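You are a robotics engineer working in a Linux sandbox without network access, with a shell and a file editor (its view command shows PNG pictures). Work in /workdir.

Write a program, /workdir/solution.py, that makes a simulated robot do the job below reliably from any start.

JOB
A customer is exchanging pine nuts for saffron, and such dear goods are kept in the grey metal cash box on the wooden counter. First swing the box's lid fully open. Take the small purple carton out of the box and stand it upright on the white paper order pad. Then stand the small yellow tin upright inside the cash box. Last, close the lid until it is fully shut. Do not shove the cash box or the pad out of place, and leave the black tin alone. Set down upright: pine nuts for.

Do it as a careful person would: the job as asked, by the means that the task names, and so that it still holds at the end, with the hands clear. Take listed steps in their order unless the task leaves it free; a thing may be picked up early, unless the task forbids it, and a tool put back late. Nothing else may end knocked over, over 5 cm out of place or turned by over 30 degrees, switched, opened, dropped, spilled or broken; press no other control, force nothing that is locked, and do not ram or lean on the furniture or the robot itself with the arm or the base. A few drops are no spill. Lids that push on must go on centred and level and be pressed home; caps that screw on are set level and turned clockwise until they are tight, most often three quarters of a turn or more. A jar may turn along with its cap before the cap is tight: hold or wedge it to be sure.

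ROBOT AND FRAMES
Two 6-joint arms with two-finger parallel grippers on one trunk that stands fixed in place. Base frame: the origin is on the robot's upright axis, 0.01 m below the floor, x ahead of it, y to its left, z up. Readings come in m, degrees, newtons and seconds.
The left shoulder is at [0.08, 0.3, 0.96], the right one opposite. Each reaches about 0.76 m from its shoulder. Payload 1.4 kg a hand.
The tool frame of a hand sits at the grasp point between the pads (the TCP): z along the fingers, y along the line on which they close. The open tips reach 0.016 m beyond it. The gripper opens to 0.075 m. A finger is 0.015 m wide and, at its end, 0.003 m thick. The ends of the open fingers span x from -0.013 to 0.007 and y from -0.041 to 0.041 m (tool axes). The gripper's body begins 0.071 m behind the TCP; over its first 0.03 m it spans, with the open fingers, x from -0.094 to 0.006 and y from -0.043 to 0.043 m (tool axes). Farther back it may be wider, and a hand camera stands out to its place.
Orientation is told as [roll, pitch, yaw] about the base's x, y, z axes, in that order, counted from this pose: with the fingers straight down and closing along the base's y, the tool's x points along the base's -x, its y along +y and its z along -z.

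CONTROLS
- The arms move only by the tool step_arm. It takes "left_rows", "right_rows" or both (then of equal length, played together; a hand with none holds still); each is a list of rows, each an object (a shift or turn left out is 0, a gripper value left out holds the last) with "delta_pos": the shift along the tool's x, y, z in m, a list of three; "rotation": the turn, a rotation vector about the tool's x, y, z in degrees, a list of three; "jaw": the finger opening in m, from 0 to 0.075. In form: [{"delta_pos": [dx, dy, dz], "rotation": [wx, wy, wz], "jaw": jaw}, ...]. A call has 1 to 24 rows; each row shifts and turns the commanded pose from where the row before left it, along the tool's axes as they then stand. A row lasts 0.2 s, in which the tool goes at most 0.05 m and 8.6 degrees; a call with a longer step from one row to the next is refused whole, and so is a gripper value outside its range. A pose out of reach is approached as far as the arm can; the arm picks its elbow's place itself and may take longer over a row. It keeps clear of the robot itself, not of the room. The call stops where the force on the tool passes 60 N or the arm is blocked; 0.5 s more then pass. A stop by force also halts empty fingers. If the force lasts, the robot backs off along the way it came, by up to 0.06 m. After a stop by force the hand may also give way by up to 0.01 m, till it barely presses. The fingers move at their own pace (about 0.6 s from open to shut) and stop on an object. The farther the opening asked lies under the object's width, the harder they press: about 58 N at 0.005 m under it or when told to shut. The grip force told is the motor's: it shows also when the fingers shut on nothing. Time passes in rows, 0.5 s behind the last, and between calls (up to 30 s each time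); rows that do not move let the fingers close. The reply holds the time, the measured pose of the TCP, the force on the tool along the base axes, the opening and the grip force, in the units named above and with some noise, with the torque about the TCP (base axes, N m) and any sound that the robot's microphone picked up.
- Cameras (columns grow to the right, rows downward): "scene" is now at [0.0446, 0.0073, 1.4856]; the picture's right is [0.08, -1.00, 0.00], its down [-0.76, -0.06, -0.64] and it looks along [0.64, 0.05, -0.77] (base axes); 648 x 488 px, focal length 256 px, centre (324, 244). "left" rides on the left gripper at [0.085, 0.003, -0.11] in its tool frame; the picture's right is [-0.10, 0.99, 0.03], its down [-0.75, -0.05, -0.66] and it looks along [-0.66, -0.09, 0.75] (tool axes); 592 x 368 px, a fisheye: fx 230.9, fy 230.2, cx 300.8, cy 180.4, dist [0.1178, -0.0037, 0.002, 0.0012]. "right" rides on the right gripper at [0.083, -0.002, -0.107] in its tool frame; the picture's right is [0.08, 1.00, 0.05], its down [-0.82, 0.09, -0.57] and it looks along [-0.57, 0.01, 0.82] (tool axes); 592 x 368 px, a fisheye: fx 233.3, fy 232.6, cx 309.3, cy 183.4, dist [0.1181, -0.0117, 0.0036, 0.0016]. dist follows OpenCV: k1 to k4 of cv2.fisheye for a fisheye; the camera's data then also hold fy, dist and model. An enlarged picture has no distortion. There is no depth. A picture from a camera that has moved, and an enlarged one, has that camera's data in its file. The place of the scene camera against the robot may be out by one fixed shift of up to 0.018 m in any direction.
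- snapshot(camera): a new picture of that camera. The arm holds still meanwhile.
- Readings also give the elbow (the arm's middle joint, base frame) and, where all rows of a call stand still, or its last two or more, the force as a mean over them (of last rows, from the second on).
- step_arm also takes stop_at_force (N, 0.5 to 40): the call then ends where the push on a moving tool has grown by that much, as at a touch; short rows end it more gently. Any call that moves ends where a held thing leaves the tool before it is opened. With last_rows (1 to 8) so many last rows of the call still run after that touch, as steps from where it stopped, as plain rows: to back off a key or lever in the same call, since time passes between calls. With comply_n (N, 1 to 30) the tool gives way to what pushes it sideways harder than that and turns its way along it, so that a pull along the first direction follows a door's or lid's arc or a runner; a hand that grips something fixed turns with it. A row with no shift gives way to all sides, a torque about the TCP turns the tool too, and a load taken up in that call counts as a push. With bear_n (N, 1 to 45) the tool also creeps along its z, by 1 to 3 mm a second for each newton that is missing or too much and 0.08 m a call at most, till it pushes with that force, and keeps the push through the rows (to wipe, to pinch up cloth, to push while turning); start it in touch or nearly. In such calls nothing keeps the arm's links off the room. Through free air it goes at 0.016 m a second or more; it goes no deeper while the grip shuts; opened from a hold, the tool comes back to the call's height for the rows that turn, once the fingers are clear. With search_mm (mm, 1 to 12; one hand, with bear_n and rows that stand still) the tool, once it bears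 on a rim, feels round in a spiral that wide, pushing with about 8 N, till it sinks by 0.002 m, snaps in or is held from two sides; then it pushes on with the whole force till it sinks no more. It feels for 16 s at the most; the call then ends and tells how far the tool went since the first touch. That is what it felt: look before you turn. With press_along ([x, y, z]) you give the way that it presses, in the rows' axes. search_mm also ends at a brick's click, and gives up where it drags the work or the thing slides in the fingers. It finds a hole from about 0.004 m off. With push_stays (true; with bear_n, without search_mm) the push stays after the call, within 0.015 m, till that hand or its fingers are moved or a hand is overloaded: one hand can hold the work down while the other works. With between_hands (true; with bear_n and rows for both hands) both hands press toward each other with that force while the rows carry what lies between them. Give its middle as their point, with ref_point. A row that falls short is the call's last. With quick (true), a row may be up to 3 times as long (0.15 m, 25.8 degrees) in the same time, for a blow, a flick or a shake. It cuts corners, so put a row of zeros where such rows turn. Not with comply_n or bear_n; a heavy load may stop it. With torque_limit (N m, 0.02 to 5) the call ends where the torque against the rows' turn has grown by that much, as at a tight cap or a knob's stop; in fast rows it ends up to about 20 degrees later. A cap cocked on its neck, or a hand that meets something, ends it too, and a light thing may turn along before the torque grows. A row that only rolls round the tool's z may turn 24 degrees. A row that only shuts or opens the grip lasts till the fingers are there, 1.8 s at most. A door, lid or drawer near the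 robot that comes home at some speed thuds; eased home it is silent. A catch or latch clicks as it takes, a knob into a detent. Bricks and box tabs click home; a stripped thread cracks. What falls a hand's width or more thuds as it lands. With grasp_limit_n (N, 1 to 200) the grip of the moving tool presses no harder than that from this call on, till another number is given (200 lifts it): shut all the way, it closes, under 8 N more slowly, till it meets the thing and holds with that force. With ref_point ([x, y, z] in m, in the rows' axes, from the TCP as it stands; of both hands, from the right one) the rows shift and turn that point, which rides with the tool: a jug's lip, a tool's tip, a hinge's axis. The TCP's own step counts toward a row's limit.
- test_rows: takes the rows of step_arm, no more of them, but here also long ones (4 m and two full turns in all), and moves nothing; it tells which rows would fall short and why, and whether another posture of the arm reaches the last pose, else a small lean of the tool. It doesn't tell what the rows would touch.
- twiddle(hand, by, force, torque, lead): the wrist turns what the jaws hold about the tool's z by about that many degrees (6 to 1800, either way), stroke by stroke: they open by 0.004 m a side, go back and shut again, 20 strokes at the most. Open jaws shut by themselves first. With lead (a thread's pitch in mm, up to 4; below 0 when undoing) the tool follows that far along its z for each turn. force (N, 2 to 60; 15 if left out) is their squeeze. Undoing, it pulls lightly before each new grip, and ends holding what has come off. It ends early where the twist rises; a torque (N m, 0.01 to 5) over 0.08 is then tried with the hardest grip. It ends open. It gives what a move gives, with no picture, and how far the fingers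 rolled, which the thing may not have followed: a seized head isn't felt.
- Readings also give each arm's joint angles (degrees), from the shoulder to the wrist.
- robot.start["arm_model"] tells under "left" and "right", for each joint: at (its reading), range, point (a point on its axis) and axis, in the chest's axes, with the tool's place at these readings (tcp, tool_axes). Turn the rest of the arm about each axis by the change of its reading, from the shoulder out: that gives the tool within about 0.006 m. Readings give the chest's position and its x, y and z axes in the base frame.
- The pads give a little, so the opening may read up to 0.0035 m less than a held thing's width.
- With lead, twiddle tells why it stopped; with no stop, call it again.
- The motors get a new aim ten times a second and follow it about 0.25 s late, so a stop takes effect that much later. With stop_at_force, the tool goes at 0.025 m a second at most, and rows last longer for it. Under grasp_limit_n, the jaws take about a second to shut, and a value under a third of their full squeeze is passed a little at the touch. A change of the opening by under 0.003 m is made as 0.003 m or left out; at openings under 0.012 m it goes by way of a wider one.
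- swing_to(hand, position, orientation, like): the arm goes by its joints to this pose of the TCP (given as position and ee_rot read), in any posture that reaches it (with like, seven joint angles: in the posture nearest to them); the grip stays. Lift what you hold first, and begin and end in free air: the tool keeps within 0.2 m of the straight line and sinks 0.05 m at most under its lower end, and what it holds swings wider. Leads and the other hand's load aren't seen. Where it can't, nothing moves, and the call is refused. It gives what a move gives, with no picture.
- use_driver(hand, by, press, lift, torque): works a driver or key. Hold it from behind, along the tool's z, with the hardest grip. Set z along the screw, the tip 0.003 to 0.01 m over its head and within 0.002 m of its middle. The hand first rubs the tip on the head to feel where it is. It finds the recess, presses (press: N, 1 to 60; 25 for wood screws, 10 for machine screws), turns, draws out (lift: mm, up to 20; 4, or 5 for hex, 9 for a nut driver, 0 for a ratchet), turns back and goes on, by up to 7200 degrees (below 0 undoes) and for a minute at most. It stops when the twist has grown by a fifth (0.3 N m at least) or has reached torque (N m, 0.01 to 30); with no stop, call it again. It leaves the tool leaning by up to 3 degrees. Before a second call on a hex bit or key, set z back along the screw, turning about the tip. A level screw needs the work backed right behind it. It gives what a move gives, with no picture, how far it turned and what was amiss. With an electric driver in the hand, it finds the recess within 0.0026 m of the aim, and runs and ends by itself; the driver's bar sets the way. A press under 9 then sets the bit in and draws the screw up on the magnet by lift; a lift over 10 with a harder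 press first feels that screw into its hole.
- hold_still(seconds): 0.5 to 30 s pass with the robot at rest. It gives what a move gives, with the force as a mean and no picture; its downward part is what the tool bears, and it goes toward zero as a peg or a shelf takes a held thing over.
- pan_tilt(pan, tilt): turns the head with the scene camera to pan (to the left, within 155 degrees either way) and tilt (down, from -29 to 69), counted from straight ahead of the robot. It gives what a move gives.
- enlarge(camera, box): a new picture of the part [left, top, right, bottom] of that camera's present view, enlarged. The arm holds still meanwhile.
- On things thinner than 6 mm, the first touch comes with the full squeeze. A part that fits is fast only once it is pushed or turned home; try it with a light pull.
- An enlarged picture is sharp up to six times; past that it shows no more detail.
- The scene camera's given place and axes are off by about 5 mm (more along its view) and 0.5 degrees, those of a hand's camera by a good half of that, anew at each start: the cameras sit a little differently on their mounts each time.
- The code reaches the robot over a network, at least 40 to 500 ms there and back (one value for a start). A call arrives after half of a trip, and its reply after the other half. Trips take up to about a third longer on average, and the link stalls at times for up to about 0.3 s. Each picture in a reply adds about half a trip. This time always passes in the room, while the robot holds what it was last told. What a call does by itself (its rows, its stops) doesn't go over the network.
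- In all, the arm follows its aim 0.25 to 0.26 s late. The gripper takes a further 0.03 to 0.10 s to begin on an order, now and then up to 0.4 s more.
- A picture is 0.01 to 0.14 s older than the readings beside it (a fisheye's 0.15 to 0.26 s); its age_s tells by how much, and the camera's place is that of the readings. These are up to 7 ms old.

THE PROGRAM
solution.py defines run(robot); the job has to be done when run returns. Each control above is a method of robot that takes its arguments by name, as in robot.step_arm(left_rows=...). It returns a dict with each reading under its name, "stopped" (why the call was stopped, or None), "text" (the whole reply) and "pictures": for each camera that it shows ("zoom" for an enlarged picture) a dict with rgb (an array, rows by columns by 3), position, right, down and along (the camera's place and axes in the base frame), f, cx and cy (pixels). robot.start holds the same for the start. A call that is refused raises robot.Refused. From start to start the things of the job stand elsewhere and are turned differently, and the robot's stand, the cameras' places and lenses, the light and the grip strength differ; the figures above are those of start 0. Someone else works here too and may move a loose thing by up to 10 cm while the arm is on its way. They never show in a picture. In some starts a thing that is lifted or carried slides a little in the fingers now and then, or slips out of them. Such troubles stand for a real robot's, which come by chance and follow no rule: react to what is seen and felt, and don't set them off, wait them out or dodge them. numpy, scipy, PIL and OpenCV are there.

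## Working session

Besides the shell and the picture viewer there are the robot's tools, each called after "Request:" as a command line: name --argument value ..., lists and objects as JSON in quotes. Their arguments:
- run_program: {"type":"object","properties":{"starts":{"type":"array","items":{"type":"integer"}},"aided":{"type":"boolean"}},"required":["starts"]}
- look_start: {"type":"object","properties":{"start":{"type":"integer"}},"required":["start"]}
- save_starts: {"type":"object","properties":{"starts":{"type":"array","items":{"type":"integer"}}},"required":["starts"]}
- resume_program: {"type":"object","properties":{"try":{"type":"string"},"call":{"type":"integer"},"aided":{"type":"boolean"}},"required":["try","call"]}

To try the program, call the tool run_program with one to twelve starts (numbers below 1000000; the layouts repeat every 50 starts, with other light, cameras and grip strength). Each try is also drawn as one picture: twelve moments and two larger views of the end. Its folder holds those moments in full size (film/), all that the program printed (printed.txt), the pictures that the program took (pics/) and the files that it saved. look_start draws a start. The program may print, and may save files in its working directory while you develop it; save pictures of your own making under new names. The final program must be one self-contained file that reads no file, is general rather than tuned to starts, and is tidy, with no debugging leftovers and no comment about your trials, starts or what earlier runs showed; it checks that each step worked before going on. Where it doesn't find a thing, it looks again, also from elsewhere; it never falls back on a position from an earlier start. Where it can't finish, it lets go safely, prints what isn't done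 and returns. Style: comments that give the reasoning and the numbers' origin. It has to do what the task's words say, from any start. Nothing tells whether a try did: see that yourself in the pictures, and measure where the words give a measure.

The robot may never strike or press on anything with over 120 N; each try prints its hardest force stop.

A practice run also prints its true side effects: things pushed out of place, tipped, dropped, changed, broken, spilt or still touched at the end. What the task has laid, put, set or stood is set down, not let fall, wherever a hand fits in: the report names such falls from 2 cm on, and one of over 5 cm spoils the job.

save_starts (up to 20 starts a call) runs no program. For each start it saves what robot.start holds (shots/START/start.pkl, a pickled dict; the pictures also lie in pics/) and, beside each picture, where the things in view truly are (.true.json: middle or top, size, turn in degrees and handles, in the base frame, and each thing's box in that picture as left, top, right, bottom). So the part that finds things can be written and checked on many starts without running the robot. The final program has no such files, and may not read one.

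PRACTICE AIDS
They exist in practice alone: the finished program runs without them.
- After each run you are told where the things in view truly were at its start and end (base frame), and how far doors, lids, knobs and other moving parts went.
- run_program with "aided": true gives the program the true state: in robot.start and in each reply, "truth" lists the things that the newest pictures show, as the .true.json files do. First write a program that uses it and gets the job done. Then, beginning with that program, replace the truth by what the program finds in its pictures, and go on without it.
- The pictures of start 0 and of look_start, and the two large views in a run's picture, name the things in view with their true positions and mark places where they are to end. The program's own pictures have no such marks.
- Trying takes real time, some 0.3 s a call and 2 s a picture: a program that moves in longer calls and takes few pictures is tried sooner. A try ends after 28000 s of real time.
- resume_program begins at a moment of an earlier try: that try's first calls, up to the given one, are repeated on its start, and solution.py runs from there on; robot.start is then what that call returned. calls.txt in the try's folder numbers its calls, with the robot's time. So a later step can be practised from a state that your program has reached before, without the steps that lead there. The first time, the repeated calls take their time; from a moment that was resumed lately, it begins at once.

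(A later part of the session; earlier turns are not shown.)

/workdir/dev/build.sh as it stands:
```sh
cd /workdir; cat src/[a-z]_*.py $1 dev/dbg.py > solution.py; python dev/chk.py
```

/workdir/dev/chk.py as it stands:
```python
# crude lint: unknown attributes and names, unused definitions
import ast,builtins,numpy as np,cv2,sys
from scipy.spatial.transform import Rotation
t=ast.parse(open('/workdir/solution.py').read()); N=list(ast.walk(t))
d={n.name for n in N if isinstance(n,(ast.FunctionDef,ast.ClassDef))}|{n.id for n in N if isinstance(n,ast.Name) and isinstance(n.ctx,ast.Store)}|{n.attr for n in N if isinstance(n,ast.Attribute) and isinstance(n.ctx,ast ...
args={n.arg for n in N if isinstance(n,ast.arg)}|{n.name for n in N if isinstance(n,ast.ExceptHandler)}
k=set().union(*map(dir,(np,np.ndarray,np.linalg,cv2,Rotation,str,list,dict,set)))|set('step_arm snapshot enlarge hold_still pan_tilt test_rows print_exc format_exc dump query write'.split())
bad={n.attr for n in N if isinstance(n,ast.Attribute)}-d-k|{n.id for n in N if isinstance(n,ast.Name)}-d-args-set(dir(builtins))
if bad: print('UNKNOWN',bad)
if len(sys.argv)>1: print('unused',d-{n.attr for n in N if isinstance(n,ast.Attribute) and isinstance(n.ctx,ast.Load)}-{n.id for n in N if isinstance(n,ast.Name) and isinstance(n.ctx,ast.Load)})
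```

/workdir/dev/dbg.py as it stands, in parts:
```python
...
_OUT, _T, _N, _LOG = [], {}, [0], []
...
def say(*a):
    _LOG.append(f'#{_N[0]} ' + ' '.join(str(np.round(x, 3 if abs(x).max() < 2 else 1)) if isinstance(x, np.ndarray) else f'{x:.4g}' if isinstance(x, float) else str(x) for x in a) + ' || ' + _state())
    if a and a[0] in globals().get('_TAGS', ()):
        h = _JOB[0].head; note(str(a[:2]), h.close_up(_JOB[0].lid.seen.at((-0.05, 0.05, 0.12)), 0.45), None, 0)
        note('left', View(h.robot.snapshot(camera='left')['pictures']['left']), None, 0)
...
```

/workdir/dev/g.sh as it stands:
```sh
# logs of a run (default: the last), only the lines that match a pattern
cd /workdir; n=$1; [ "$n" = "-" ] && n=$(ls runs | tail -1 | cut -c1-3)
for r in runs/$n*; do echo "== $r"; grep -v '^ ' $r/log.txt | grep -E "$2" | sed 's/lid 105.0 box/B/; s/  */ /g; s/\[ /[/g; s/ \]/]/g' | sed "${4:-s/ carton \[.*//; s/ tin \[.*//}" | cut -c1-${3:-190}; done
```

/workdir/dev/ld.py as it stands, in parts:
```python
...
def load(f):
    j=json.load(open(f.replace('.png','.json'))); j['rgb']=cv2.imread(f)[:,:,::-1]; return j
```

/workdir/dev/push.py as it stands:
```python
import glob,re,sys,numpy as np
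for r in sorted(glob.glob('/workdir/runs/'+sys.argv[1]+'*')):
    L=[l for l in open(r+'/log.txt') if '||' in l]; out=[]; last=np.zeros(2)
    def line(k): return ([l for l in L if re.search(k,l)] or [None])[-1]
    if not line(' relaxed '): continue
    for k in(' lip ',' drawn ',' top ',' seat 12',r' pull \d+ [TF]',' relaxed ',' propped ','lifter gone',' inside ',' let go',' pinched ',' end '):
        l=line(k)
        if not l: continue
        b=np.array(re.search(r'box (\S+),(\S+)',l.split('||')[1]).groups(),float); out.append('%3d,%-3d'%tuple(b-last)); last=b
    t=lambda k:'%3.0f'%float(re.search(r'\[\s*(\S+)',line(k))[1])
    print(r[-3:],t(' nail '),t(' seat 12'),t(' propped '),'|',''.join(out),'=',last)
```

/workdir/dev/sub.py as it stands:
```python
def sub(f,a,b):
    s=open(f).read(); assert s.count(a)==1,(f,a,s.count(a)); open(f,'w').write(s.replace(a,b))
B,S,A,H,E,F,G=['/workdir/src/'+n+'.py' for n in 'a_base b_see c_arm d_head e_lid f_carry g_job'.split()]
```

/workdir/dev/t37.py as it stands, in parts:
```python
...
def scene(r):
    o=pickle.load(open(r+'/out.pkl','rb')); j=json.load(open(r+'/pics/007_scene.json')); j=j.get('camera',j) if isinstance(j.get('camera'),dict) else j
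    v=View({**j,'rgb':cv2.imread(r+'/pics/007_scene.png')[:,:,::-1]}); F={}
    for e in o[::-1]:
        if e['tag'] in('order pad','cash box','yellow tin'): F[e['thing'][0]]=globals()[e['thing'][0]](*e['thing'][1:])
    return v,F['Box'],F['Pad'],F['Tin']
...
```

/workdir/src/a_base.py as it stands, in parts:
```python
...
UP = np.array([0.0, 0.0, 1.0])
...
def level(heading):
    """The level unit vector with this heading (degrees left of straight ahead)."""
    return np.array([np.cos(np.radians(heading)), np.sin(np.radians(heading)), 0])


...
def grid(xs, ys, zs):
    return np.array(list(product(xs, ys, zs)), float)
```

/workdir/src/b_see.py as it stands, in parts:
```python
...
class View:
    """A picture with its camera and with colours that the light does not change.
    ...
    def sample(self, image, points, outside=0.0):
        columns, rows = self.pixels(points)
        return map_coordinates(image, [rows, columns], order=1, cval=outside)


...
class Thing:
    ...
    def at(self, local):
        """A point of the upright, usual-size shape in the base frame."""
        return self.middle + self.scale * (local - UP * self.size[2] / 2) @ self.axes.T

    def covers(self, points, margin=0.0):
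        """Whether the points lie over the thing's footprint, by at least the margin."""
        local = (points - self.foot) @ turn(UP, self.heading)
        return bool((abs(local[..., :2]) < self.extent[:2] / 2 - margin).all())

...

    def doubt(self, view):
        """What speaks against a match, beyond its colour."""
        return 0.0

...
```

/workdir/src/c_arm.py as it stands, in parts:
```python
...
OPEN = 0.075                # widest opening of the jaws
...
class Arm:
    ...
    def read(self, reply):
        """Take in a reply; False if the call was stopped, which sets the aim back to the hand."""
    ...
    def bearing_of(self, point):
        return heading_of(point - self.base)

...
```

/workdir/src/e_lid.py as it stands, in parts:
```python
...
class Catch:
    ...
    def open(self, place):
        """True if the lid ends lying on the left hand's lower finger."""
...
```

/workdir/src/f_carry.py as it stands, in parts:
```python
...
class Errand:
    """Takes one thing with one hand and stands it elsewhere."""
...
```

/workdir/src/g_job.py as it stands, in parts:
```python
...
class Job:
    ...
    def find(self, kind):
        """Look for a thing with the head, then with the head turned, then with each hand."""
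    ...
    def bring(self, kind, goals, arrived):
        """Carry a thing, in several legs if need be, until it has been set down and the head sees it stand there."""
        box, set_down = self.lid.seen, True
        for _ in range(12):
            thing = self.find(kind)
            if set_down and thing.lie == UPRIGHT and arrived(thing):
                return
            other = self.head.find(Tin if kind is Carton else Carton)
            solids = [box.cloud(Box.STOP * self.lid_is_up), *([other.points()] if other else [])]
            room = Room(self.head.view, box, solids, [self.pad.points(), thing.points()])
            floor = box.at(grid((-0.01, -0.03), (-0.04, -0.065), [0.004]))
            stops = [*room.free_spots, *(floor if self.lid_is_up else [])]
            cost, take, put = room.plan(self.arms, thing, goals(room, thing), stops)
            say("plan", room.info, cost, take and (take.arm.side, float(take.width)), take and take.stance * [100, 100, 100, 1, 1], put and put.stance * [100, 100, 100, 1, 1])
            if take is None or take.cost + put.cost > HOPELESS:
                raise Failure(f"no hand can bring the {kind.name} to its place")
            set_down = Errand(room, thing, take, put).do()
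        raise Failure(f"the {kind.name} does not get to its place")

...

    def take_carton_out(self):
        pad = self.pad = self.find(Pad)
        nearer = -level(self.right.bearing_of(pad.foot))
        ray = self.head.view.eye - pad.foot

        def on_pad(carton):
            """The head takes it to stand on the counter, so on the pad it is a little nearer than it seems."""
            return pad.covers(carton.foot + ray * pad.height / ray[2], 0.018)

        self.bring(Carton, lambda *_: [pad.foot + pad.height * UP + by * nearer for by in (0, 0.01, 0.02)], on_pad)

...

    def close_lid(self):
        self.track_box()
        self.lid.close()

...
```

Request:
run_program --starts '[139,134,142,143,145,146,148,149]' --aided true

```text
start 139: the program ran to its end; ended at 407 s after 285 calls; force stops 0; side effects: none; picture: runs/099_start139/film.png
truly, at the start (base frame, m): cash box lid middle [0.531, 0.014, 0.973], turned to -0.0 degrees (shut 0.0, open 105.0); saffron carton middle [0.514, 0.012, 0.934], turned 97.0 degrees; order pad middle [0.619, -0.273, 0.904], turned 1.0 degrees; pine nut tin middle [0.41, -0.168, 0.929], turned -73.0 degrees; pepper tin middle [0.395, -0.368, 0.929], turned 114.0 degrees; cash box middle [0.534, 0.014, 0.925], turned -83.0 degrees; cash register drawer release key middle [0.642, -0.441, 1.068], slid to -0.0 (shut 0.0, open 0.004); cash register void key middle [0.643, -0.389, 1.068], slid to -0.0 (shut 0.0, open 0.004); cash register total key middle [0.639, -0.545, 1.068], slid to -0.0 (shut 0.0, open 0.004); cash register drawer middle [0.648, -0.539, 0.934], slid to 0.0 (shut 0.0, open 0.24)
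truly, at the end (base frame, m): cash box lid middle [0.531, 0.009, 0.973], turned to -0.0 degrees (shut 0.0, open 105.0); saffron carton middle [0.615, -0.265, 0.938], turned 50.0 degrees; order pad middle [0.62, -0.273, 0.904], turned 1.0 degrees; pine nut tin middle [0.537, 0.004, 0.932], turned -56.0 degrees; cash box top [0.533, 0.009, 0.904], turned -83.0 degrees; pepper tin middle [0.395, -0.368, 0.929], turned 114.0 degrees; cash register drawer release key middle [0.642, -0.441, 1.068], slid to -0.0 (shut 0.0, open 0.004); cash register void key middle [0.643, -0.389, 1.068], slid to -0.0 (shut 0.0, open 0.004); cash register total key middle [0.639, -0.545, 1.068], slid to -0.0 (shut 0.0, open 0.004); cash register juice key middle [0.692, -0.442, 1.068], slid to -0.0 (shut 0.0, open 0.004); cash register bag key middle [0.693, -0.39, 1.068], slid to -0.0 (shut 0.0, open 0.004); cash register chestnuts key middle [0.691, -0.494, 1.068], slid to -0.0 (shut 0.0, open 0.004); cash register drawer middle [0.648, -0.539, 0.934], slid to 0.0 (shut 0.0, open 0.24); cash register parsley key middle [0.689, -0.546, 1.068], slid to -0.0 (shut 0.0, open 0.004)
truly, parts that move: cash box lid turns from 0 (shut) to 105 (open) degrees: -0 at the start, -0 to 105 on the way, -0 at the end; cash register drawer release key slides from 0 (shut) to 4 (open) mm: -0 at the start, -0 to -0 on the way, -0 at the end; cash register void key slides from 0 (shut) to 4 (open) mm: -0 at the start, -0 to -0 on the way, -0 at the end; cash register total key slides from 0 (shut) to 4 (open) mm: -0 at the start, -0 to -0 on the way, -0 at the end; cash register drawer slides from 0 (shut) to 240 (open) mm: 0 at the start, 0 to 0 on the way, 0 at the end; cash register juice key slides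 from 0 (shut) to 4 (open) mm: -0 at the start, -0 to -0 on the way, -0 at the end; cash register bag key slides from 0 (shut) to 4 (open) mm: -0 at the start, -0 to -0 on the way, -0 at the end; cash register chestnuts key slides from 0 (shut) to 4 (open) mm: -0 at the start, -0 to -0 on the way, -0 at the end
Done.

start 134: the program ran to its end; ended at 380 s after 280 calls; force stops 0; side effects: none; picture: runs/099_start134/film.png
truly, at the start (base frame, m): cash box lid middle [0.534, -0.002, 0.98], turned to -0.0 degrees (shut 0.0, open 105.0); saffron carton middle [0.516, -0.004, 0.934], turned 98.0 degrees; order pad middle [0.634, -0.204, 0.904], turned -11.0 degrees; pine nut tin middle [0.489, -0.273, 0.931], turned -114.0 degrees; pepper tin middle [0.416, -0.392, 0.931], turned 123.0 degrees; cash box middle [0.536, -0.001, 0.928], turned -82.0 degrees; cash register void key middle [0.687, -0.376, 1.068], slid to -0.0 (shut 0.0, open 0.004); cash register drawer release key middle [0.691, -0.428, 1.068], slid to -0.0 (shut 0.0, open 0.004)
truly, at the end (base frame, m): cash box lid middle [0.531, -0.002, 0.98], turned to -0.0 degrees (shut 0.0, open 105.0); saffron carton middle [0.644, -0.203, 0.938], turned 89.0 degrees; order pad middle [0.634, -0.204, 0.904], turned -11.0 degrees; pine nut tin middle [0.537, 0.004, 0.935], turned -81.0 degrees; cash box top [0.534, -0.002, 0.904], turned -83.0 degrees; pepper tin middle [0.416, -0.392, 0.931], turned 123.0 degrees; cash register void key middle [0.687, -0.376, 1.068], slid to -0.0 (shut 0.0, open 0.004); cash register drawer release key middle [0.691, -0.428, 1.068], slid to -0.0 (shut 0.0, open 0.004); cash register total key middle [0.7, -0.531, 1.068], slid to -0.0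 (shut 0.0, open 0.004)
truly, parts that move: cash box lid turns from 0 (shut) to 105 (open) degrees: -0 at the start, -0 to 105 on the way, -0 at the end; cash register void key slides from 0 (shut) to 4 (open) mm: -0 at the start, -0 to -0 on the way, -0 at the end; cash register drawer release key slides from 0 (shut) to 4 (open) mm: -0 at the start, -0 to -0 on the way, -0 at the end; cash register total key slides from 0 (shut) to 4 (open) mm: -0 at the start, -0 to -0 on the way, -0 at the end; cash register bag key slides from 0 (shut) to 4 (open) mm: -0 at the start, -0 to -0 on the way, -0 at the end; cash register juice key slides from 0 (shut) to 4 (open) mm: -0 at the start, -0 to -0 on the way, -0 at the end; cash register granita key slides from 0 (shut) to 4 (open) mm: -0 at the start, -0 to -0 on the way, -0 at the end; cash register wine key slides from 0 (shut) to 4 (open) mm: -0 at the start, -0 to -0 on the way, -0 at the end
Done.

start 142: the program ran to its end; ended at 392 s after 301 calls; force stops 0; side effects: none; picture: runs/099_start142/film.png
truly, at the start (base frame, m): cash box lid middle [0.553, 0.126, 0.972], turned to -0.0 degrees (shut 0.0, open 105.0); saffron carton middle [0.536, 0.125, 0.932], turned 94.0 degrees; order pad middle [0.624, -0.215, 0.904], turned -156.0 degrees; pine nut tin middle [0.54, -0.054, 0.929], turned 110.0 degrees; pepper tin middle [0.463, -0.265, 0.929], turned 50.0 degrees; cash box middle [0.555, 0.127, 0.925], turned -86.0 degrees; cash register void key middle [0.695, -0.328, 1.068], slid to -0.0 (shut 0.0, open 0.004); cash register drawer release key middle [0.701, -0.38, 1.068], slid to -0.0 (shut 0.0, open 0.004)
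truly, at the end (base frame, m): cash box lid middle [0.555, 0.125, 0.972], turned to -0.0 degrees (shut 0.0, open 105.0); saffron carton middle [0.626, -0.218, 0.936], turned 60.0 degrees; order pad middle [0.624, -0.215, 0.904], turned -156.0 degrees; pine nut tin middle [0.56, 0.121, 0.933], turned 123.0 degrees; cash box top [0.557, 0.125, 0.904], turned -86.0 degrees; pepper tin middle [0.463, -0.265, 0.929], turned 50.0 degrees; cash register drawer release key middle [0.701, -0.38, 1.068], slid to -0.0 (shut 0.0, open 0.004); cash register void key middle [0.695, -0.328, 1.068], slid to -0.0 (shut 0.0, open 0.004); cash register total key middle [0.713, -0.483, 1.068], slid to -0.0 (shut 0.0, open 0.004)
truly, parts that move: cash box lid turns from 0 (shut) to 105 (open) degrees: -0 at the start, -0 to 105 on the way, -0 at the end; cash register void key slides from 0 (shut) to 4 (open) mm: -0 at the start, -0 to -0 on the way, -0 at the end; cash register drawer release key slides from 0 (shut) to 4 (open) mm: -0 at the start, -0 to -0 on the way, -0 at the end; cash register total key slides from 0 (shut) to 4 (open) mm: -0 at the start, -0 to -0 on the way, -0 at the end; cash register bag key slides from 0 (shut) to 4 (open) mm: -0 at the start, -0 to -0 on the way, -0 at the end; cash register granita key slides from 0 (shut) to 4 (open) mm: -0 at the start, -0 to -0 on the way, -0 at the end; cash register juice key slides from 0 (shut) to 4 (open) mm: -0 at the start, -0 to -0 on the way, -0 at the end; cash register wine key slides from 0 (shut) to 4 (open) mm: -0 at the start, -0 to -0 on the way, -0 at the end
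Done.

start 143: the program ran to its end; ended at 416 s after 293 calls; force stops 0; side effects: none; picture: runs/099_start143/film.png
truly, at the start (base frame, m): cash box lid middle [0.613, -0.045, 0.965], turned to -0.0 degrees (shut 0.0, open 105.0); saffron carton middle [0.596, -0.047, 0.926], turned 96.0 degrees; order pad middle [0.648, -0.286, 0.896], turned -84.0 degrees; pine nut tin middle [0.559, -0.246, 0.922], turned -139.0 degrees; pepper tin middle [0.46, -0.422, 0.922], turned 79.0 degrees; cash box middle [0.615, -0.045, 0.917], turned -84.0 degrees; cash register void key middle [0.649, -0.43, 1.06], slid to -0.0 (shut 0.0, open 0.004); cash register drawer release key middle [0.648, -0.482, 1.06], slid to -0.0 (shut 0.0, open 0.004); cash register drawer middle [0.653, -0.58, 0.926], slid to 0.0 (shut 0.0, open 0.24); cash register bag key middle [0.699, -0.431, 1.06], slid to -0.0 (shut 0.0, open 0.004)
truly, at the end (base frame, m): cash box lid middle [0.608, -0.046, 0.965], turned to -0.0 degrees (shut 0.0, open 105.0); saffron carton middle [0.645, -0.27, 0.93], turned 88.0 degrees; order pad middle [0.648, -0.286, 0.896], turned -84.0 degrees; pine nut tin middle [0.608, -0.057, 0.926], turned -154.0 degrees; cash box top [0.61, -0.046, 0.896], turned -85.0 degrees; pepper tin middle [0.46, -0.422, 0.922], turned 79.0 degrees; cash register void key middle [0.649, -0.43, 1.06], slid to -0.0 (shut 0.0, open 0.004); cash register drawer release key middle [0.648, -0.482, 1.06], slid to -0.0 (shut 0.0, open 0.004); cash register total key middle [0.644, -0.585, 1.06], slid to -0.0 (shut 0.0, open 0.004); cash register bag key middle [0.699, -0.431, 1.06], slid to -0.0 (shut 0.0, open 0.004); cash register juice key middle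 [0.698, -0.483, 1.06], slid to -0.0 (shut 0.0, open 0.004); cash register chestnuts key middle [0.696, -0.535, 1.06], slid to -0.0 (shut 0.0, open 0.004); cash register drawer middle [0.653, -0.58, 0.926], slid to 0.0 (shut 0.0, open 0.24); cash register parsley key middle [0.694, -0.587, 1.06], slid to -0.0 (shut 0.0, open 0.004)
truly, parts that move: cash box lid turns from 0 (shut) to 105 (open) degrees: -0 at the start, -0 to 105 on the way, -0 at the end; cash register void key slides from 0 (shut) to 4 (open) mm: -0 at the start, -0 to -0 on the way, -0 at the end; cash register drawer release key slides from 0 (shut) to 4 (open) mm: -0 at the start, -0 to -0 on the way, -0 at the end; cash register drawer slides from 0 (shut) to 240 (open) mm: 0 at the start, 0 to 0 on the way, 0 at the end; cash register bag key slides from 0 (shut) to 4 (open) mm: -0 at the start, -0 to -0 on the way, -0 at the end; cash register total key slides from 0 (shut) to 4 (open) mm: -0 at the start, -0 to -0 on the way, -0 at the end; cash register juice key slides from 0 (shut) to 4 (open) mm: -0 at the start, -0 to -0 on the way, -0 at the end; cash register chestnuts key slides from 0 (shut) to 4 (open) mm: -0 at the start, -0 to -0 on the way, -0 at the end
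Done.

start 145: the program ran to its end; ended at 466 s after 320 calls; force stops 0; side effects: none; picture: runs/099_start145/film.png
truly, at the start (base frame, m): cash box lid middle [0.549, 0.007, 0.982], turned to -0.0 degrees (shut 0.0, open 105.0); order pad middle [0.58, -0.246, 0.906], turned -18.0 degrees; pine nut tin middle [0.399, -0.129, 0.931], turned -72.0 degrees; cash box top [0.551, 0.006, 0.906], turned -110.0 degrees; pepper tin middle [0.387, -0.353, 0.931], turned 53.0 degrees; cash register drawer release key middle [0.61, -0.48, 1.07], slid to -0.0 (shut 0.0, open 0.004); cash register void key middle [0.614, -0.428, 1.07], slid to -0.0 (shut 0.0, open 0.004); cash register total key middle [0.602, -0.584, 1.07], slid to -0.0 (shut 0.0, open 0.004); cash box middle [0.551, 0.006, 0.93], turned -110.0 degrees; cash register drawer middle [0.611, -0.578, 0.936], slid to 0.0 (shut 0.0, open 0.24); cash register juice key middle [0.66, -0.483, 1.07], slid to -0.0 (shut 0.0, open 0.004); cash register chestnuts key middle [0.656, -0.535, 1.07], slid to -0.0 (shut 0.0, open 0.004); cash register bag key middle [0.664, -0.432, 1.07], slid to -0.0 (shut 0.0, open 0.004); cash register parsley key middle [0.652, -0.587, 1.07], slid to -0.0 (shut 0.0, open 0.004)
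truly, at the end (base frame, m): cash box lid middle [0.548, 0.004, 0.982], turned to -0.0 degrees (shut 0.0, open 105.0); saffron carton middle [0.584, -0.251, 0.939], turned 15.0 degrees; order pad middle [0.581, -0.246, 0.906], turned -18.0 degrees; pine nut tin middle [0.551, 0.012, 0.936], turned -61.0 degrees; cash box top [0.55, 0.003, 0.906], turned -110.0 degrees; pepper tin middle [0.387, -0.353, 0.931], turned 53.0 degrees; cash register drawer release key middle [0.61, -0.48, 1.07], slid to -0.0 (shut 0.0, open 0.004); cash register void key middle [0.614, -0.428, 1.07], slid to -0.0 (shut 0.0, open 0.004); cash register total key middle [0.602, -0.584, 1.07], slid to -0.0 (shut 0.0, open 0.004); cash register juice key middle [0.66, -0.483, 1.07], slid to -0.0 (shut 0.0, open 0.004); cash register bag key middle [0.664, -0.432, 1.07], slid to -0.0 (shut 0.0, open 0.004); cash register chestnuts key middle [0.656, -0.535, 1.07], slid to -0.0 (shut 0.0, open 0.004); cash register drawer middle [0.611, -0.578, 0.936], slid to 0.0 (shut 0.0, open 0.24); cash register parsley key middle [0.652, -0.587, 1.07], slid to -0.0 (shut 0.0, open 0.004); cash register wine key middle [0.71, -0.487, 1.07], slid to -0.0 (shut 0.0, open 0.004); cash register granita key middle [0.713, -0.435, 1.07], slid to -0.0 (shut 0.0, open 0.004)
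truly, parts that move: cash box lid turns from 0 (shut) to 105 (open) degrees: -0 at the start, -0 to 105 on the way, -0 at the end; cash register drawer release key slides from 0 (shut) to 4 (open) mm: -0 at the start, -0 to -0 on the way, -0 at the end; cash register void key slides from 0 (shut) to 4 (open) mm: -0 at the start, -0 to -0 on the way, -0 at the end; cash register total key slides from 0 (shut) to 4 (open) mm: -0 at the start, -0 to -0 on the way, -0 at the end; cash register drawer slides from 0 (shut) to 240 (open) mm: 0 at the start, 0 to 0 on the way, 0 at the end; cash register juice key slides from 0 (shut) to 4 (open) mm: -0 at the start, -0 to -0 on the way, -0 at the end; cash register chestnuts key slides from 0 (shut) to 4 (open) mm: -0 at the start, -0 to -0 on the way, -0 at the end; cash register bag key slides from 0 (shut) to 4 (open) mm: -0 at the start, -0 to -0 on the way, -0 at the end
Done.

start 146: the program ran to its end; ended at 436 s after 308 calls; force stops 0; side effects: none; picture: runs/099_start146/film.png
truly, at the start (base frame, m): cash box lid middle [0.591, 0.067, 0.97], turned to -0.0 degrees (shut 0.0, open 105.0); saffron carton middle [0.573, 0.068, 0.925], turned 87.0 degrees; order pad middle [0.697, -0.18, 0.894], turned -88.0 degrees; pine nut tin middle [0.575, -0.101, 0.921], turned 111.0 degrees; pepper tin middle [0.465, -0.316, 0.921], turned 132.0 degrees; cash box middle [0.594, 0.067, 0.918], turned -93.0 degrees; cash register void key middle [0.687, -0.349, 1.059], slid to -0.0 (shut 0.0, open 0.004); cash register drawer release key middle [0.687, -0.401, 1.059], slid to -0.0 (shut 0.0, open 0.004); cash register drawer middle [0.697, -0.499, 0.925], slid to 0.0 (shut 0.0, open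 0.24)
truly, at the end (base frame, m): cash box lid middle [0.591, 0.064, 0.97], turned to -0.0 degrees (shut 0.0, open 105.0); saffron carton middle [0.692, -0.171, 0.929], turned 90.0 degrees; order pad middle [0.697, -0.18, 0.894], turned -88.0 degrees; pine nut tin middle [0.597, 0.064, 0.925], turned 83.0 degrees; cash box top [0.593, 0.064, 0.895], turned -93.0 degrees; pepper tin middle [0.465, -0.316, 0.921], turned 132.0 degrees; cash register drawer release key middle [0.687, -0.401, 1.059], slid to -0.0 (shut 0.0, open 0.004); cash register total key middle [0.688, -0.505, 1.059], slid to -0.0 (shut 0.0, open 0.004); cash register void key middle [0.687, -0.349, 1.059], slid to -0.0 (shut 0.0, open 0.004)
truly, parts that move: cash box lid turns from 0 (shut) to 105 (open) degrees: -0 at the start, -0 to 105 on the way, -0 at the end; cash register void key slides from 0 (shut) to 4 (open) mm: -0 at the start, -0 to -0 on the way, -0 at the end; cash register drawer release key slides from 0 (shut) to 4 (open) mm: -0 at the start, -0 to -0 on the way, -0 at the end; cash register drawer slides from 0 (shut) to 240 (open) mm: 0 at the start, 0 to 0 on the way, 0 at the end; cash register total key slides from 0 (shut) to 4 (open) mm: -0 at the start, -0 to -0 on the way, -0 at the end; cash register bag key slides from 0 (shut) to 4 (open) mm: -0 at the start, -0 to -0 on the way, -0 at the end; cash register juice key slides from 0 (shut) to 4 (open) mm: -0 at the start, -0 to -0 on the way, -0 at the end; cash register chestnuts key slides from 0 (shut) to 4 (open) mm: -0 at the start, -0 to -0 on the way, -0 at the end
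Done.

start 148: the program ran to its end; ended at 385 s after 304 calls; force stops 0; side effects: none; picture: runs/099_start148/film.png
truly, at the start (base frame, m): cash box lid middle [0.522, 0.03, 0.967], turned to -0.0 degrees (shut 0.0, open 105.0); order pad middle [0.584, -0.255, 0.898], turned 5.0 degrees; pine nut tin middle [0.367, -0.216, 0.923], turned -85.0 degrees; pepper tin middle [0.393, -0.357, 0.923], turned 76.0 degrees; cash box middle [0.524, 0.03, 0.919], turned -91.0 degrees; cash register void key middle [0.608, -0.454, 1.062], slid to -0.0 (shut 0.0, open 0.004); cash register drawer release key middle [0.607, -0.506, 1.062], slid to -0.0 (shut 0.0, open 0.004); cash register total key middle [0.604, -0.61, 1.062], slid to -0.0 (shut 0.0, open 0.004); cash register drawer middle [0.613, -0.604, 0.928], slid to 0.0 (shut 0.0, open 0.24); cash register bag key middle [0.658, -0.456, 1.062], slid to -0.0 (shut 0.0, open 0.004); cash register juice key middle [0.657, -0.508, 1.062], slid to -0.0 (shut 0.0, open 0.004); cash register chestnuts key middle [0.655, -0.56, 1.062], slid to -0.0 (shut 0.0, open 0.004); cash register parsley key middle [0.654, -0.611, 1.062], slid to -0.0 (shut 0.0, open 0.004)
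truly, at the end (base frame, m): cash box lid middle [0.525, 0.031, 0.967], turned to -0.0 degrees (shut 0.0, open 105.0); saffron carton middle [0.59, -0.253, 0.931], turned 104.0 degrees; order pad middle [0.584, -0.255, 0.898], turned 5.0 degrees; pine nut tin middle [0.524, 0.029, 0.927], turned -71.0 degrees; cash box top [0.527, 0.031, 0.898], turned -91.0 degrees; pepper tin middle [0.393, -0.357, 0.923], turned 76.0 degrees; cash register void key middle [0.608, -0.454, 1.062], slid to -0.0 (shut 0.0, open 0.004); cash register drawer release key middle [0.607, -0.506, 1.062], slid to -0.0 (shut 0.0, open 0.004); cash register total key middle [0.604, -0.61, 1.062], slid to -0.0 (shut 0.0, open 0.004); cash register bag key middle [0.658, -0.456, 1.062], slid to -0.0 (shut 0.0, open 0.004); cash register juice key middle [0.657, -0.508, 1.062], slid to -0.0 (shut 0.0, open 0.004); cash register chestnuts key middle [0.655, -0.56, 1.062], slid to -0.0 (shut 0.0, open 0.004); cash register parsley key middle [0.654, -0.611, 1.062], slid to -0.0 (shut 0.0, open 0.004); cash register drawer middle [0.613, -0.604, 0.928], slid to 0.0 (shut 0.0, open 0.24); cash register granita key middle [0.708, -0.457, 1.062], slid to -0.0 (shut 0.0, open 0.004); cash register wine key middle [0.707, -0.509, 1.062], slid to -0.0 (shut 0.0, open 0.004)
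truly, parts that move: cash box lid turns from 0 (shut) to 105 (open) degrees: -0 at the start, -0 to 105 on the way, -0 at the end; cash register void key slides from 0 (shut) to 4 (open) mm: -0 at the start, -0 to -0 on the way, -0 at the end; cash register drawer release key slides from 0 (shut) to 4 (open) mm: -0 at the start, -0 to -0 on the way, -0 at the end; cash register total key slides from 0 (shut) to 4 (open) mm: -0 at the start, -0 to -0 on the way, -0 at the end; cash register drawer slides from 0 (shut) to 240 (open) mm: 0 at the start, 0 to 0 on the way, 0 at the end; cash register bag key slides from 0 (shut) to 4 (open) mm: -0 at the start, -0 to -0 on the way, -0 at the end; cash register juice key slides from 0 (shut) to 4 (open) mm: -0 at the start, -0 to -0 on the way, -0 at the end; cash register chestnuts key slides from 0 (shut) to 4 (open) mm: -0 at the start, -0 to -0 on the way, -0 at the end
Done.

start 149: the program ran to its end; ended at 400 s after 276 calls; force stops 0; side effects: none; picture: runs/099_start149/film.png
truly, at the start (base frame, m): cash box lid middle [0.544, 0.023, 0.975], turned to -0.0 degrees (shut 0.0, open 105.0); saffron carton middle [0.527, 0.019, 0.931], turned 102.0 degrees; order pad middle [0.603, -0.219, 0.902], turned 108.0 degrees; pine nut tin middle [0.44, -0.198, 0.929], turned 127.0 degrees; pepper tin middle [0.426, -0.356, 0.929], turned 84.0 degrees; cash box middle [0.547, 0.024, 0.925], turned -78.0 degrees; cash register void key middle [0.634, -0.35, 1.067], slid to -0.0 (shut 0.0, open 0.004); cash register drawer release key middle [0.638, -0.402, 1.067], slid to -0.0 (shut 0.0, open 0.004); cash register bag key middle [0.684, -0.346, 1.067], slid to -0.0 (shut 0.0, open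 0.004); cash register drawer middle [0.654, -0.499, 0.932], slid to 0.0 (shut 0.0, open 0.24)
truly, at the end (base frame, m): cash box lid middle [0.542, 0.02, 0.975], turned to -0.0 degrees (shut 0.0, open 105.0); saffron carton middle [0.612, -0.22, 0.935], turned 106.0 degrees; order pad middle [0.607, -0.218, 0.902], turned 108.0 degrees; pine nut tin middle [0.539, 0.018, 0.933], turned 137.0 degrees; cash box top [0.544, 0.02, 0.902], turned -80.0 degrees; pepper tin middle [0.426, -0.356, 0.929], turned 84.0 degrees; cash register drawer release key middle [0.638, -0.402, 1.067], slid to -0.0 (shut 0.0, open 0.004); cash register void key middle [0.634, -0.35, 1.067], slid to -0.0 (shut 0.0, open 0.004); cash register total key middle [0.646, -0.505, 1.067], slid to -0.0 (shut 0.0, open 0.004); cash register juice key middle [0.688, -0.398, 1.067], slid to -0.0 (shut 0.0, open 0.004); cash register bag key middle [0.684, -0.346, 1.067], slid to -0.0 (shut 0.0, open 0.004); cash register chestnuts key middle [0.692, -0.45, 1.067], slid to -0.0 (shut 0.0, open 0.004); cash register drawer middle [0.654, -0.499, 0.932], slid to 0.0 (shut 0.0, open 0.24); cash register parsley key middle [0.696, -0.502, 1.067], slid to -0.0 (shut 0.0, open 0.004)
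truly, parts that move: cash box lid turns from 0 (shut) to 105 (open) degrees: -0 at the start, -0 to 105 on the way, -0 at the end; cash register void key slides from 0 (shut) to 4 (open) mm: -0 at the start, -0 to -0 on the way, -0 at the end; cash register drawer release key slides from 0 (shut) to 4 (open) mm: -0 at the start, -0 to -0 on the way, -0 at the end; cash register bag key slides from 0 (shut) to 4 (open) mm: -0 at the start, -0 to -0 on the way, -0 at the end; cash register drawer slides from 0 (shut) to 240 (open) mm: 0 at the start, 0 to 0 on the way, 0 at the end; cash register juice key slides from 0 (shut) to 4 (open) mm: -0 at the start, -0 to -0 on the way, -0 at the end; cash register total key slides from 0 (shut) to 4 (open) mm: -0 at the start, -0 to -0 on the way, -0 at the end; cash register chestnuts key slides from 0 (shut) to 4 (open) mm: -0 at the start, -0 to -0 on the way, -0 at the end
Done.
```

```bash
cd /workdir; cp -r src old/src_099; python dev/sum.py 099 | cut -c1-170; python dev/push.py 099; sh dev/g.sh 099 'sight|gripped' 100 | awk '/==/{printf "\n%s ",$2} /sight/{printf "s"} /gripped/{printf " %s/%s ",$3,$4}'
```

```text
099_start134 box 3 pad 0 black 0 | carton off 10 margin 6 t0 | lids 1 lips 1 nails 1 pull ['12'] plans 2 pinch 1 press 0 slip 0 thud 0 bow 0 range 0 | Done.
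099_start139 box 6 pad 1 black 0 | carton off 9 margin -0 t0 | lids 1 lips 1 nails 1 pull ['16'] plans 2 pinch 1 press 0 slip 1 thud 0 bow 0 range 0 | Done.
099_start142 box 2 pad 0 black 0 | carton off 4 margin 10 t0 | lids 1 lips 1 nails 1 pull ['12'] plans 3 pinch 1 press 0 slip 0 thud 0 bow 0 range 1 | Done.
099_start143 box 5 pad 0 black 0 | carton off 16 margin 12 t0 | lids 1 lips 1 nails 1 pull ['12'] plans 2 pinch 1 press 0 slip 0 thud 0 bow 0 range 0 | Done.
099_start145 box 3 pad 1 black 0 | carton off 6 margin 9 t0 | lids 1 lips 1 nails 1 pull ['12'] plans 3 pinch 1 press 0 slip 0 thud 0 bow 0 range 0 | Done.
099_start146 box 15 pad 0 black 0 | carton off 10 margin 20 t0 | lids 1 lips 1 nails 1 pull ['20'] plans 3 pinch 1 press 0 slip 0 thud 0 bow 0 range 0 | Done.
099_start148 box 2 pad 0 black 0 | carton off 6 margin 10 t0 | lids 1 lips 1 nails 1 pull ['12'] plans 2 pinch 1 press 0 slip 0 thud 0 bow 0 range 0 | Done.
099_start149 box 6 pad 4 black 0 | carton off 5 margin 23 t0 | lids 1 lips 1 nails 1 pull ['12'] plans 2 pinch 1 press 0 slip 0 thud 0 bow 0 range 0 | Done.
134   5   4  17 |   7,2   -9,-4   0,0    0,0    0,0    1,0    0,0    0,0    2,-1   0,0    1,1   -4,1   = [-2. -1.]
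139   2   8  28 |   6,2   -9,-5   0,0    1,-1   1,-1  -1,0    0,0    0,0   -1,0    0,0    4,0   -2,0   = [-1. -5.]
142   5   3  16 |   5,1   -7,-4   0,0    0,0    0,0    0,0    0,0    1,0    1,1    0,0    2,0    0,0   = [ 2. -2.]
143   2   0  19 |   5,1   -9,-4   0,0    0,0    0,0    0,0    0,0    0,0    0,0    0,0    3,1   -4,1   = [-5. -1.]
145   4   2  16 |   7,-2 -10,0    0,0    0,0    0,0    0,0    1,-1   1,0    0,0    0,0    1,-1  -1,1   = [-1. -3.]
146   5  13  20 |   6,1   -8,-3   0,0    0,0    3,-2   0,0    0,0    1,-1  11,-3   0,0    1,0  -15,5   = [-1. -3.]
148   4  11  19 |   6,2   -6,-1   0,0    0,0    0,0    0,0    0,0    1,0    1,0    0,0    2,-1  -1,1   = [3. 1.]
149   6   4  21 |   4,2   -8,-6   0,0    0,0    0,0    1,0    0,-1   1,-1   3,0    0,0    2,1   -6,1   = [-3. -4.]

runs/099_start134 ss 0.0682/0.0673 ss 0.0461/0.0504 
runs/099_start139 ss 0.068/0.0658 ss 0.0432/0.0452 
runs/099_start142 ss 0.0623/0.0605 sss 0.0444/0.0453 
runs/099_start143 ss 0.0661/0.0633 ss 0.0447/0.0463 
runs/099_start145 ss 0.0339/0.0335 sss 0.0441/0.0466 
runs/099_start146 sss 0.0676/0.0641 ss 0.046/0.0468 
runs/099_start148 ss 0.0625/0.0614 ss 0.0448/0.0466 
runs/099_start149 ss 0.0631/0.0628 ss 0.0459/0.0493 
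```

```bash
cd /workdir; python - <<'E'
exec(open('dev/sub.py').read())
sub(S,'''    def doubt(self, view):
        """Unlike other''','''    def is_gone(self, view):
        """Whether wood shows where the pad should be."""
        spots = self.at(grid(np.linspace(-0.4, 0.4, 7), np.linspace(-0.4, 0.4, 9), [1]) * self.size)
        return view.sample(view.wood, spots).mean() > 0.25

    def doubt(self, view):
        """Unlike other''')
E
cd dev; cat > t48.py <<'E'
from t37 import *
out=[]
for r in sorted(glob.glob('/workdir/runs/09[4-9]*')):
    try: v,box,pad,tin=scene(r)
    except Exception: continue
    vals=[]
    for f in sorted(glob.glob(r+'/pics/*_scene.json'))[1:]:
        j=json.load(open(f)); j=j.get('camera',j) if isinstance(j.get('camera'),dict) else j
        v=View({**j,'rgb':cv2.imread(f[:-4]+'png')[:,:,::-1]})
        vals.append(v.sample(v.wood,pad.at(grid(np.linspace(-0.4, 0.4, 7), np.linspace(-0.4, 0.4, 9), [1]) * pad.size)).mean())
    out.append(f'{r[-3:]}:{vals[0]:.2f}/{max(vals):.2f}')
print(*out)
E
python t48.py
```

```text
103:0.01/0.01 104:0.02/0.02 107:0.01/0.01 113:0.01/0.01 116:0.01/0.01 117:0.01/0.01 118:0.02/0.02 119:0.01/0.01 116:0.01/0.01 120:0.01/0.01 121:0.01/0.01 122:0.00/0.00 123:0.00/0.00 124:0.01/0.01 125:0.00/0.01 128:0.01/0.01 116:0.00/0.00 122:0.00/0.00 124:0.01/0.01 126:0.01/0.01 129:0.01/0.01 131:0.01/0.01 132:0.00/0.00 133:0.01/0.02 134:0.00/0.01 135:0.02/0.03 136:0.00/0.01 137:0.02/0.02 138:0.01/0.01 139:0.00/0.00 140:0.00/0.00 141:0.02/0.02 134:0.00/0.01 139:0.00/0.00 142:0.01/0.01 143:0.01/0.01 145:0.01/0.01 146:0.01/0.01 148:0.00/0.01 149:0.02/0.02
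```

```bash
cd /workdir; python - <<'E'
exec(open('dev/sub.py').read())
sub(S,"spots).mean() > 0.25","spots).mean() > 0.15")
sub(G,'''            thing = self.find(kind)
            if set_down and''','''            thing = self.find(kind)
            if self.pad.is_gone(self.head.view):
                self.pad = self.find(Pad)
            if set_down and''')
s=open(G).read()
a,b=s.index("    def take_carton_out"),s.index("    def close_lid")
s=s[:a]+'''    def take_carton_out(self, margin=0.018):
        """It has arrived when its middle is so far inside the pad's edges; 0.018 is half its thickness."""
        def spots(*_):
            """The pad's middle, or a little short of it at the end of the reach."""
            nearer = -level(self.right.bearing_of(self.pad.foot))
            return [self.pad.foot + self.pad.height * UP + by * nearer for by in (0, 0.01, 0.02)]

        def on_pad(carton):
            """The head takes it to stand on the counter, so on the pad it is a little nearer than it seems."""
            ray = self.head.view.eye - self.pad.foot
            return self.pad.covers(carton.foot + ray * self.pad.height / ray[2], margin)

        self.bring(Carton, spots, on_pad)

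    def put_tin_in(self):
        box = self.lid.seen
        self.bring(Tin, lambda *_: box.at(grid((-0.005, -0.025), (0, -0.03, -0.06), [0.004])),
                   lambda tin: box.covers(tin.foot, 0.015))
        # Make sure that nothing has upset the carton meanwhile.
        self.take_carton_out(margin=0.01)

'''+s[b:]
open(G,'w').write(s)
E
cat > dev/x_drop.py <<'E'

_set_down, _DROPPED = Errand.set_down, set()
def _sd(self):
    arm = self.arm; g = np.random.default_rng(int(arm.robot.start['left_position'][2] * 1e4) + int(arm.robot.start['right_position'][0] * 1e4))
    kind = Tin if g.random() < 0.7 else Carton
    if type(self.thing) is kind and not _DROPPED and _T['cash box lid']['now'] > 90:
        _DROPPED.add(1); rows0 = arm.rows
        def rows(*a):
            r = rows0(*a); k = g.integers(len(r)); say('!! drop at', k, len(r)); del arm.rows
            r[k]['jaw'] = OPEN
            return r + [{'jaw': OPEN}, {'jaw': 0.01}]
        arm.rows = rows
    return _set_down(self)
Errand.set_down = _sd
E
sh dev/build.sh dev/x_drop.py
```

```text
UNKNOWN {'integers', '_JOB', 'default_rng'}
```

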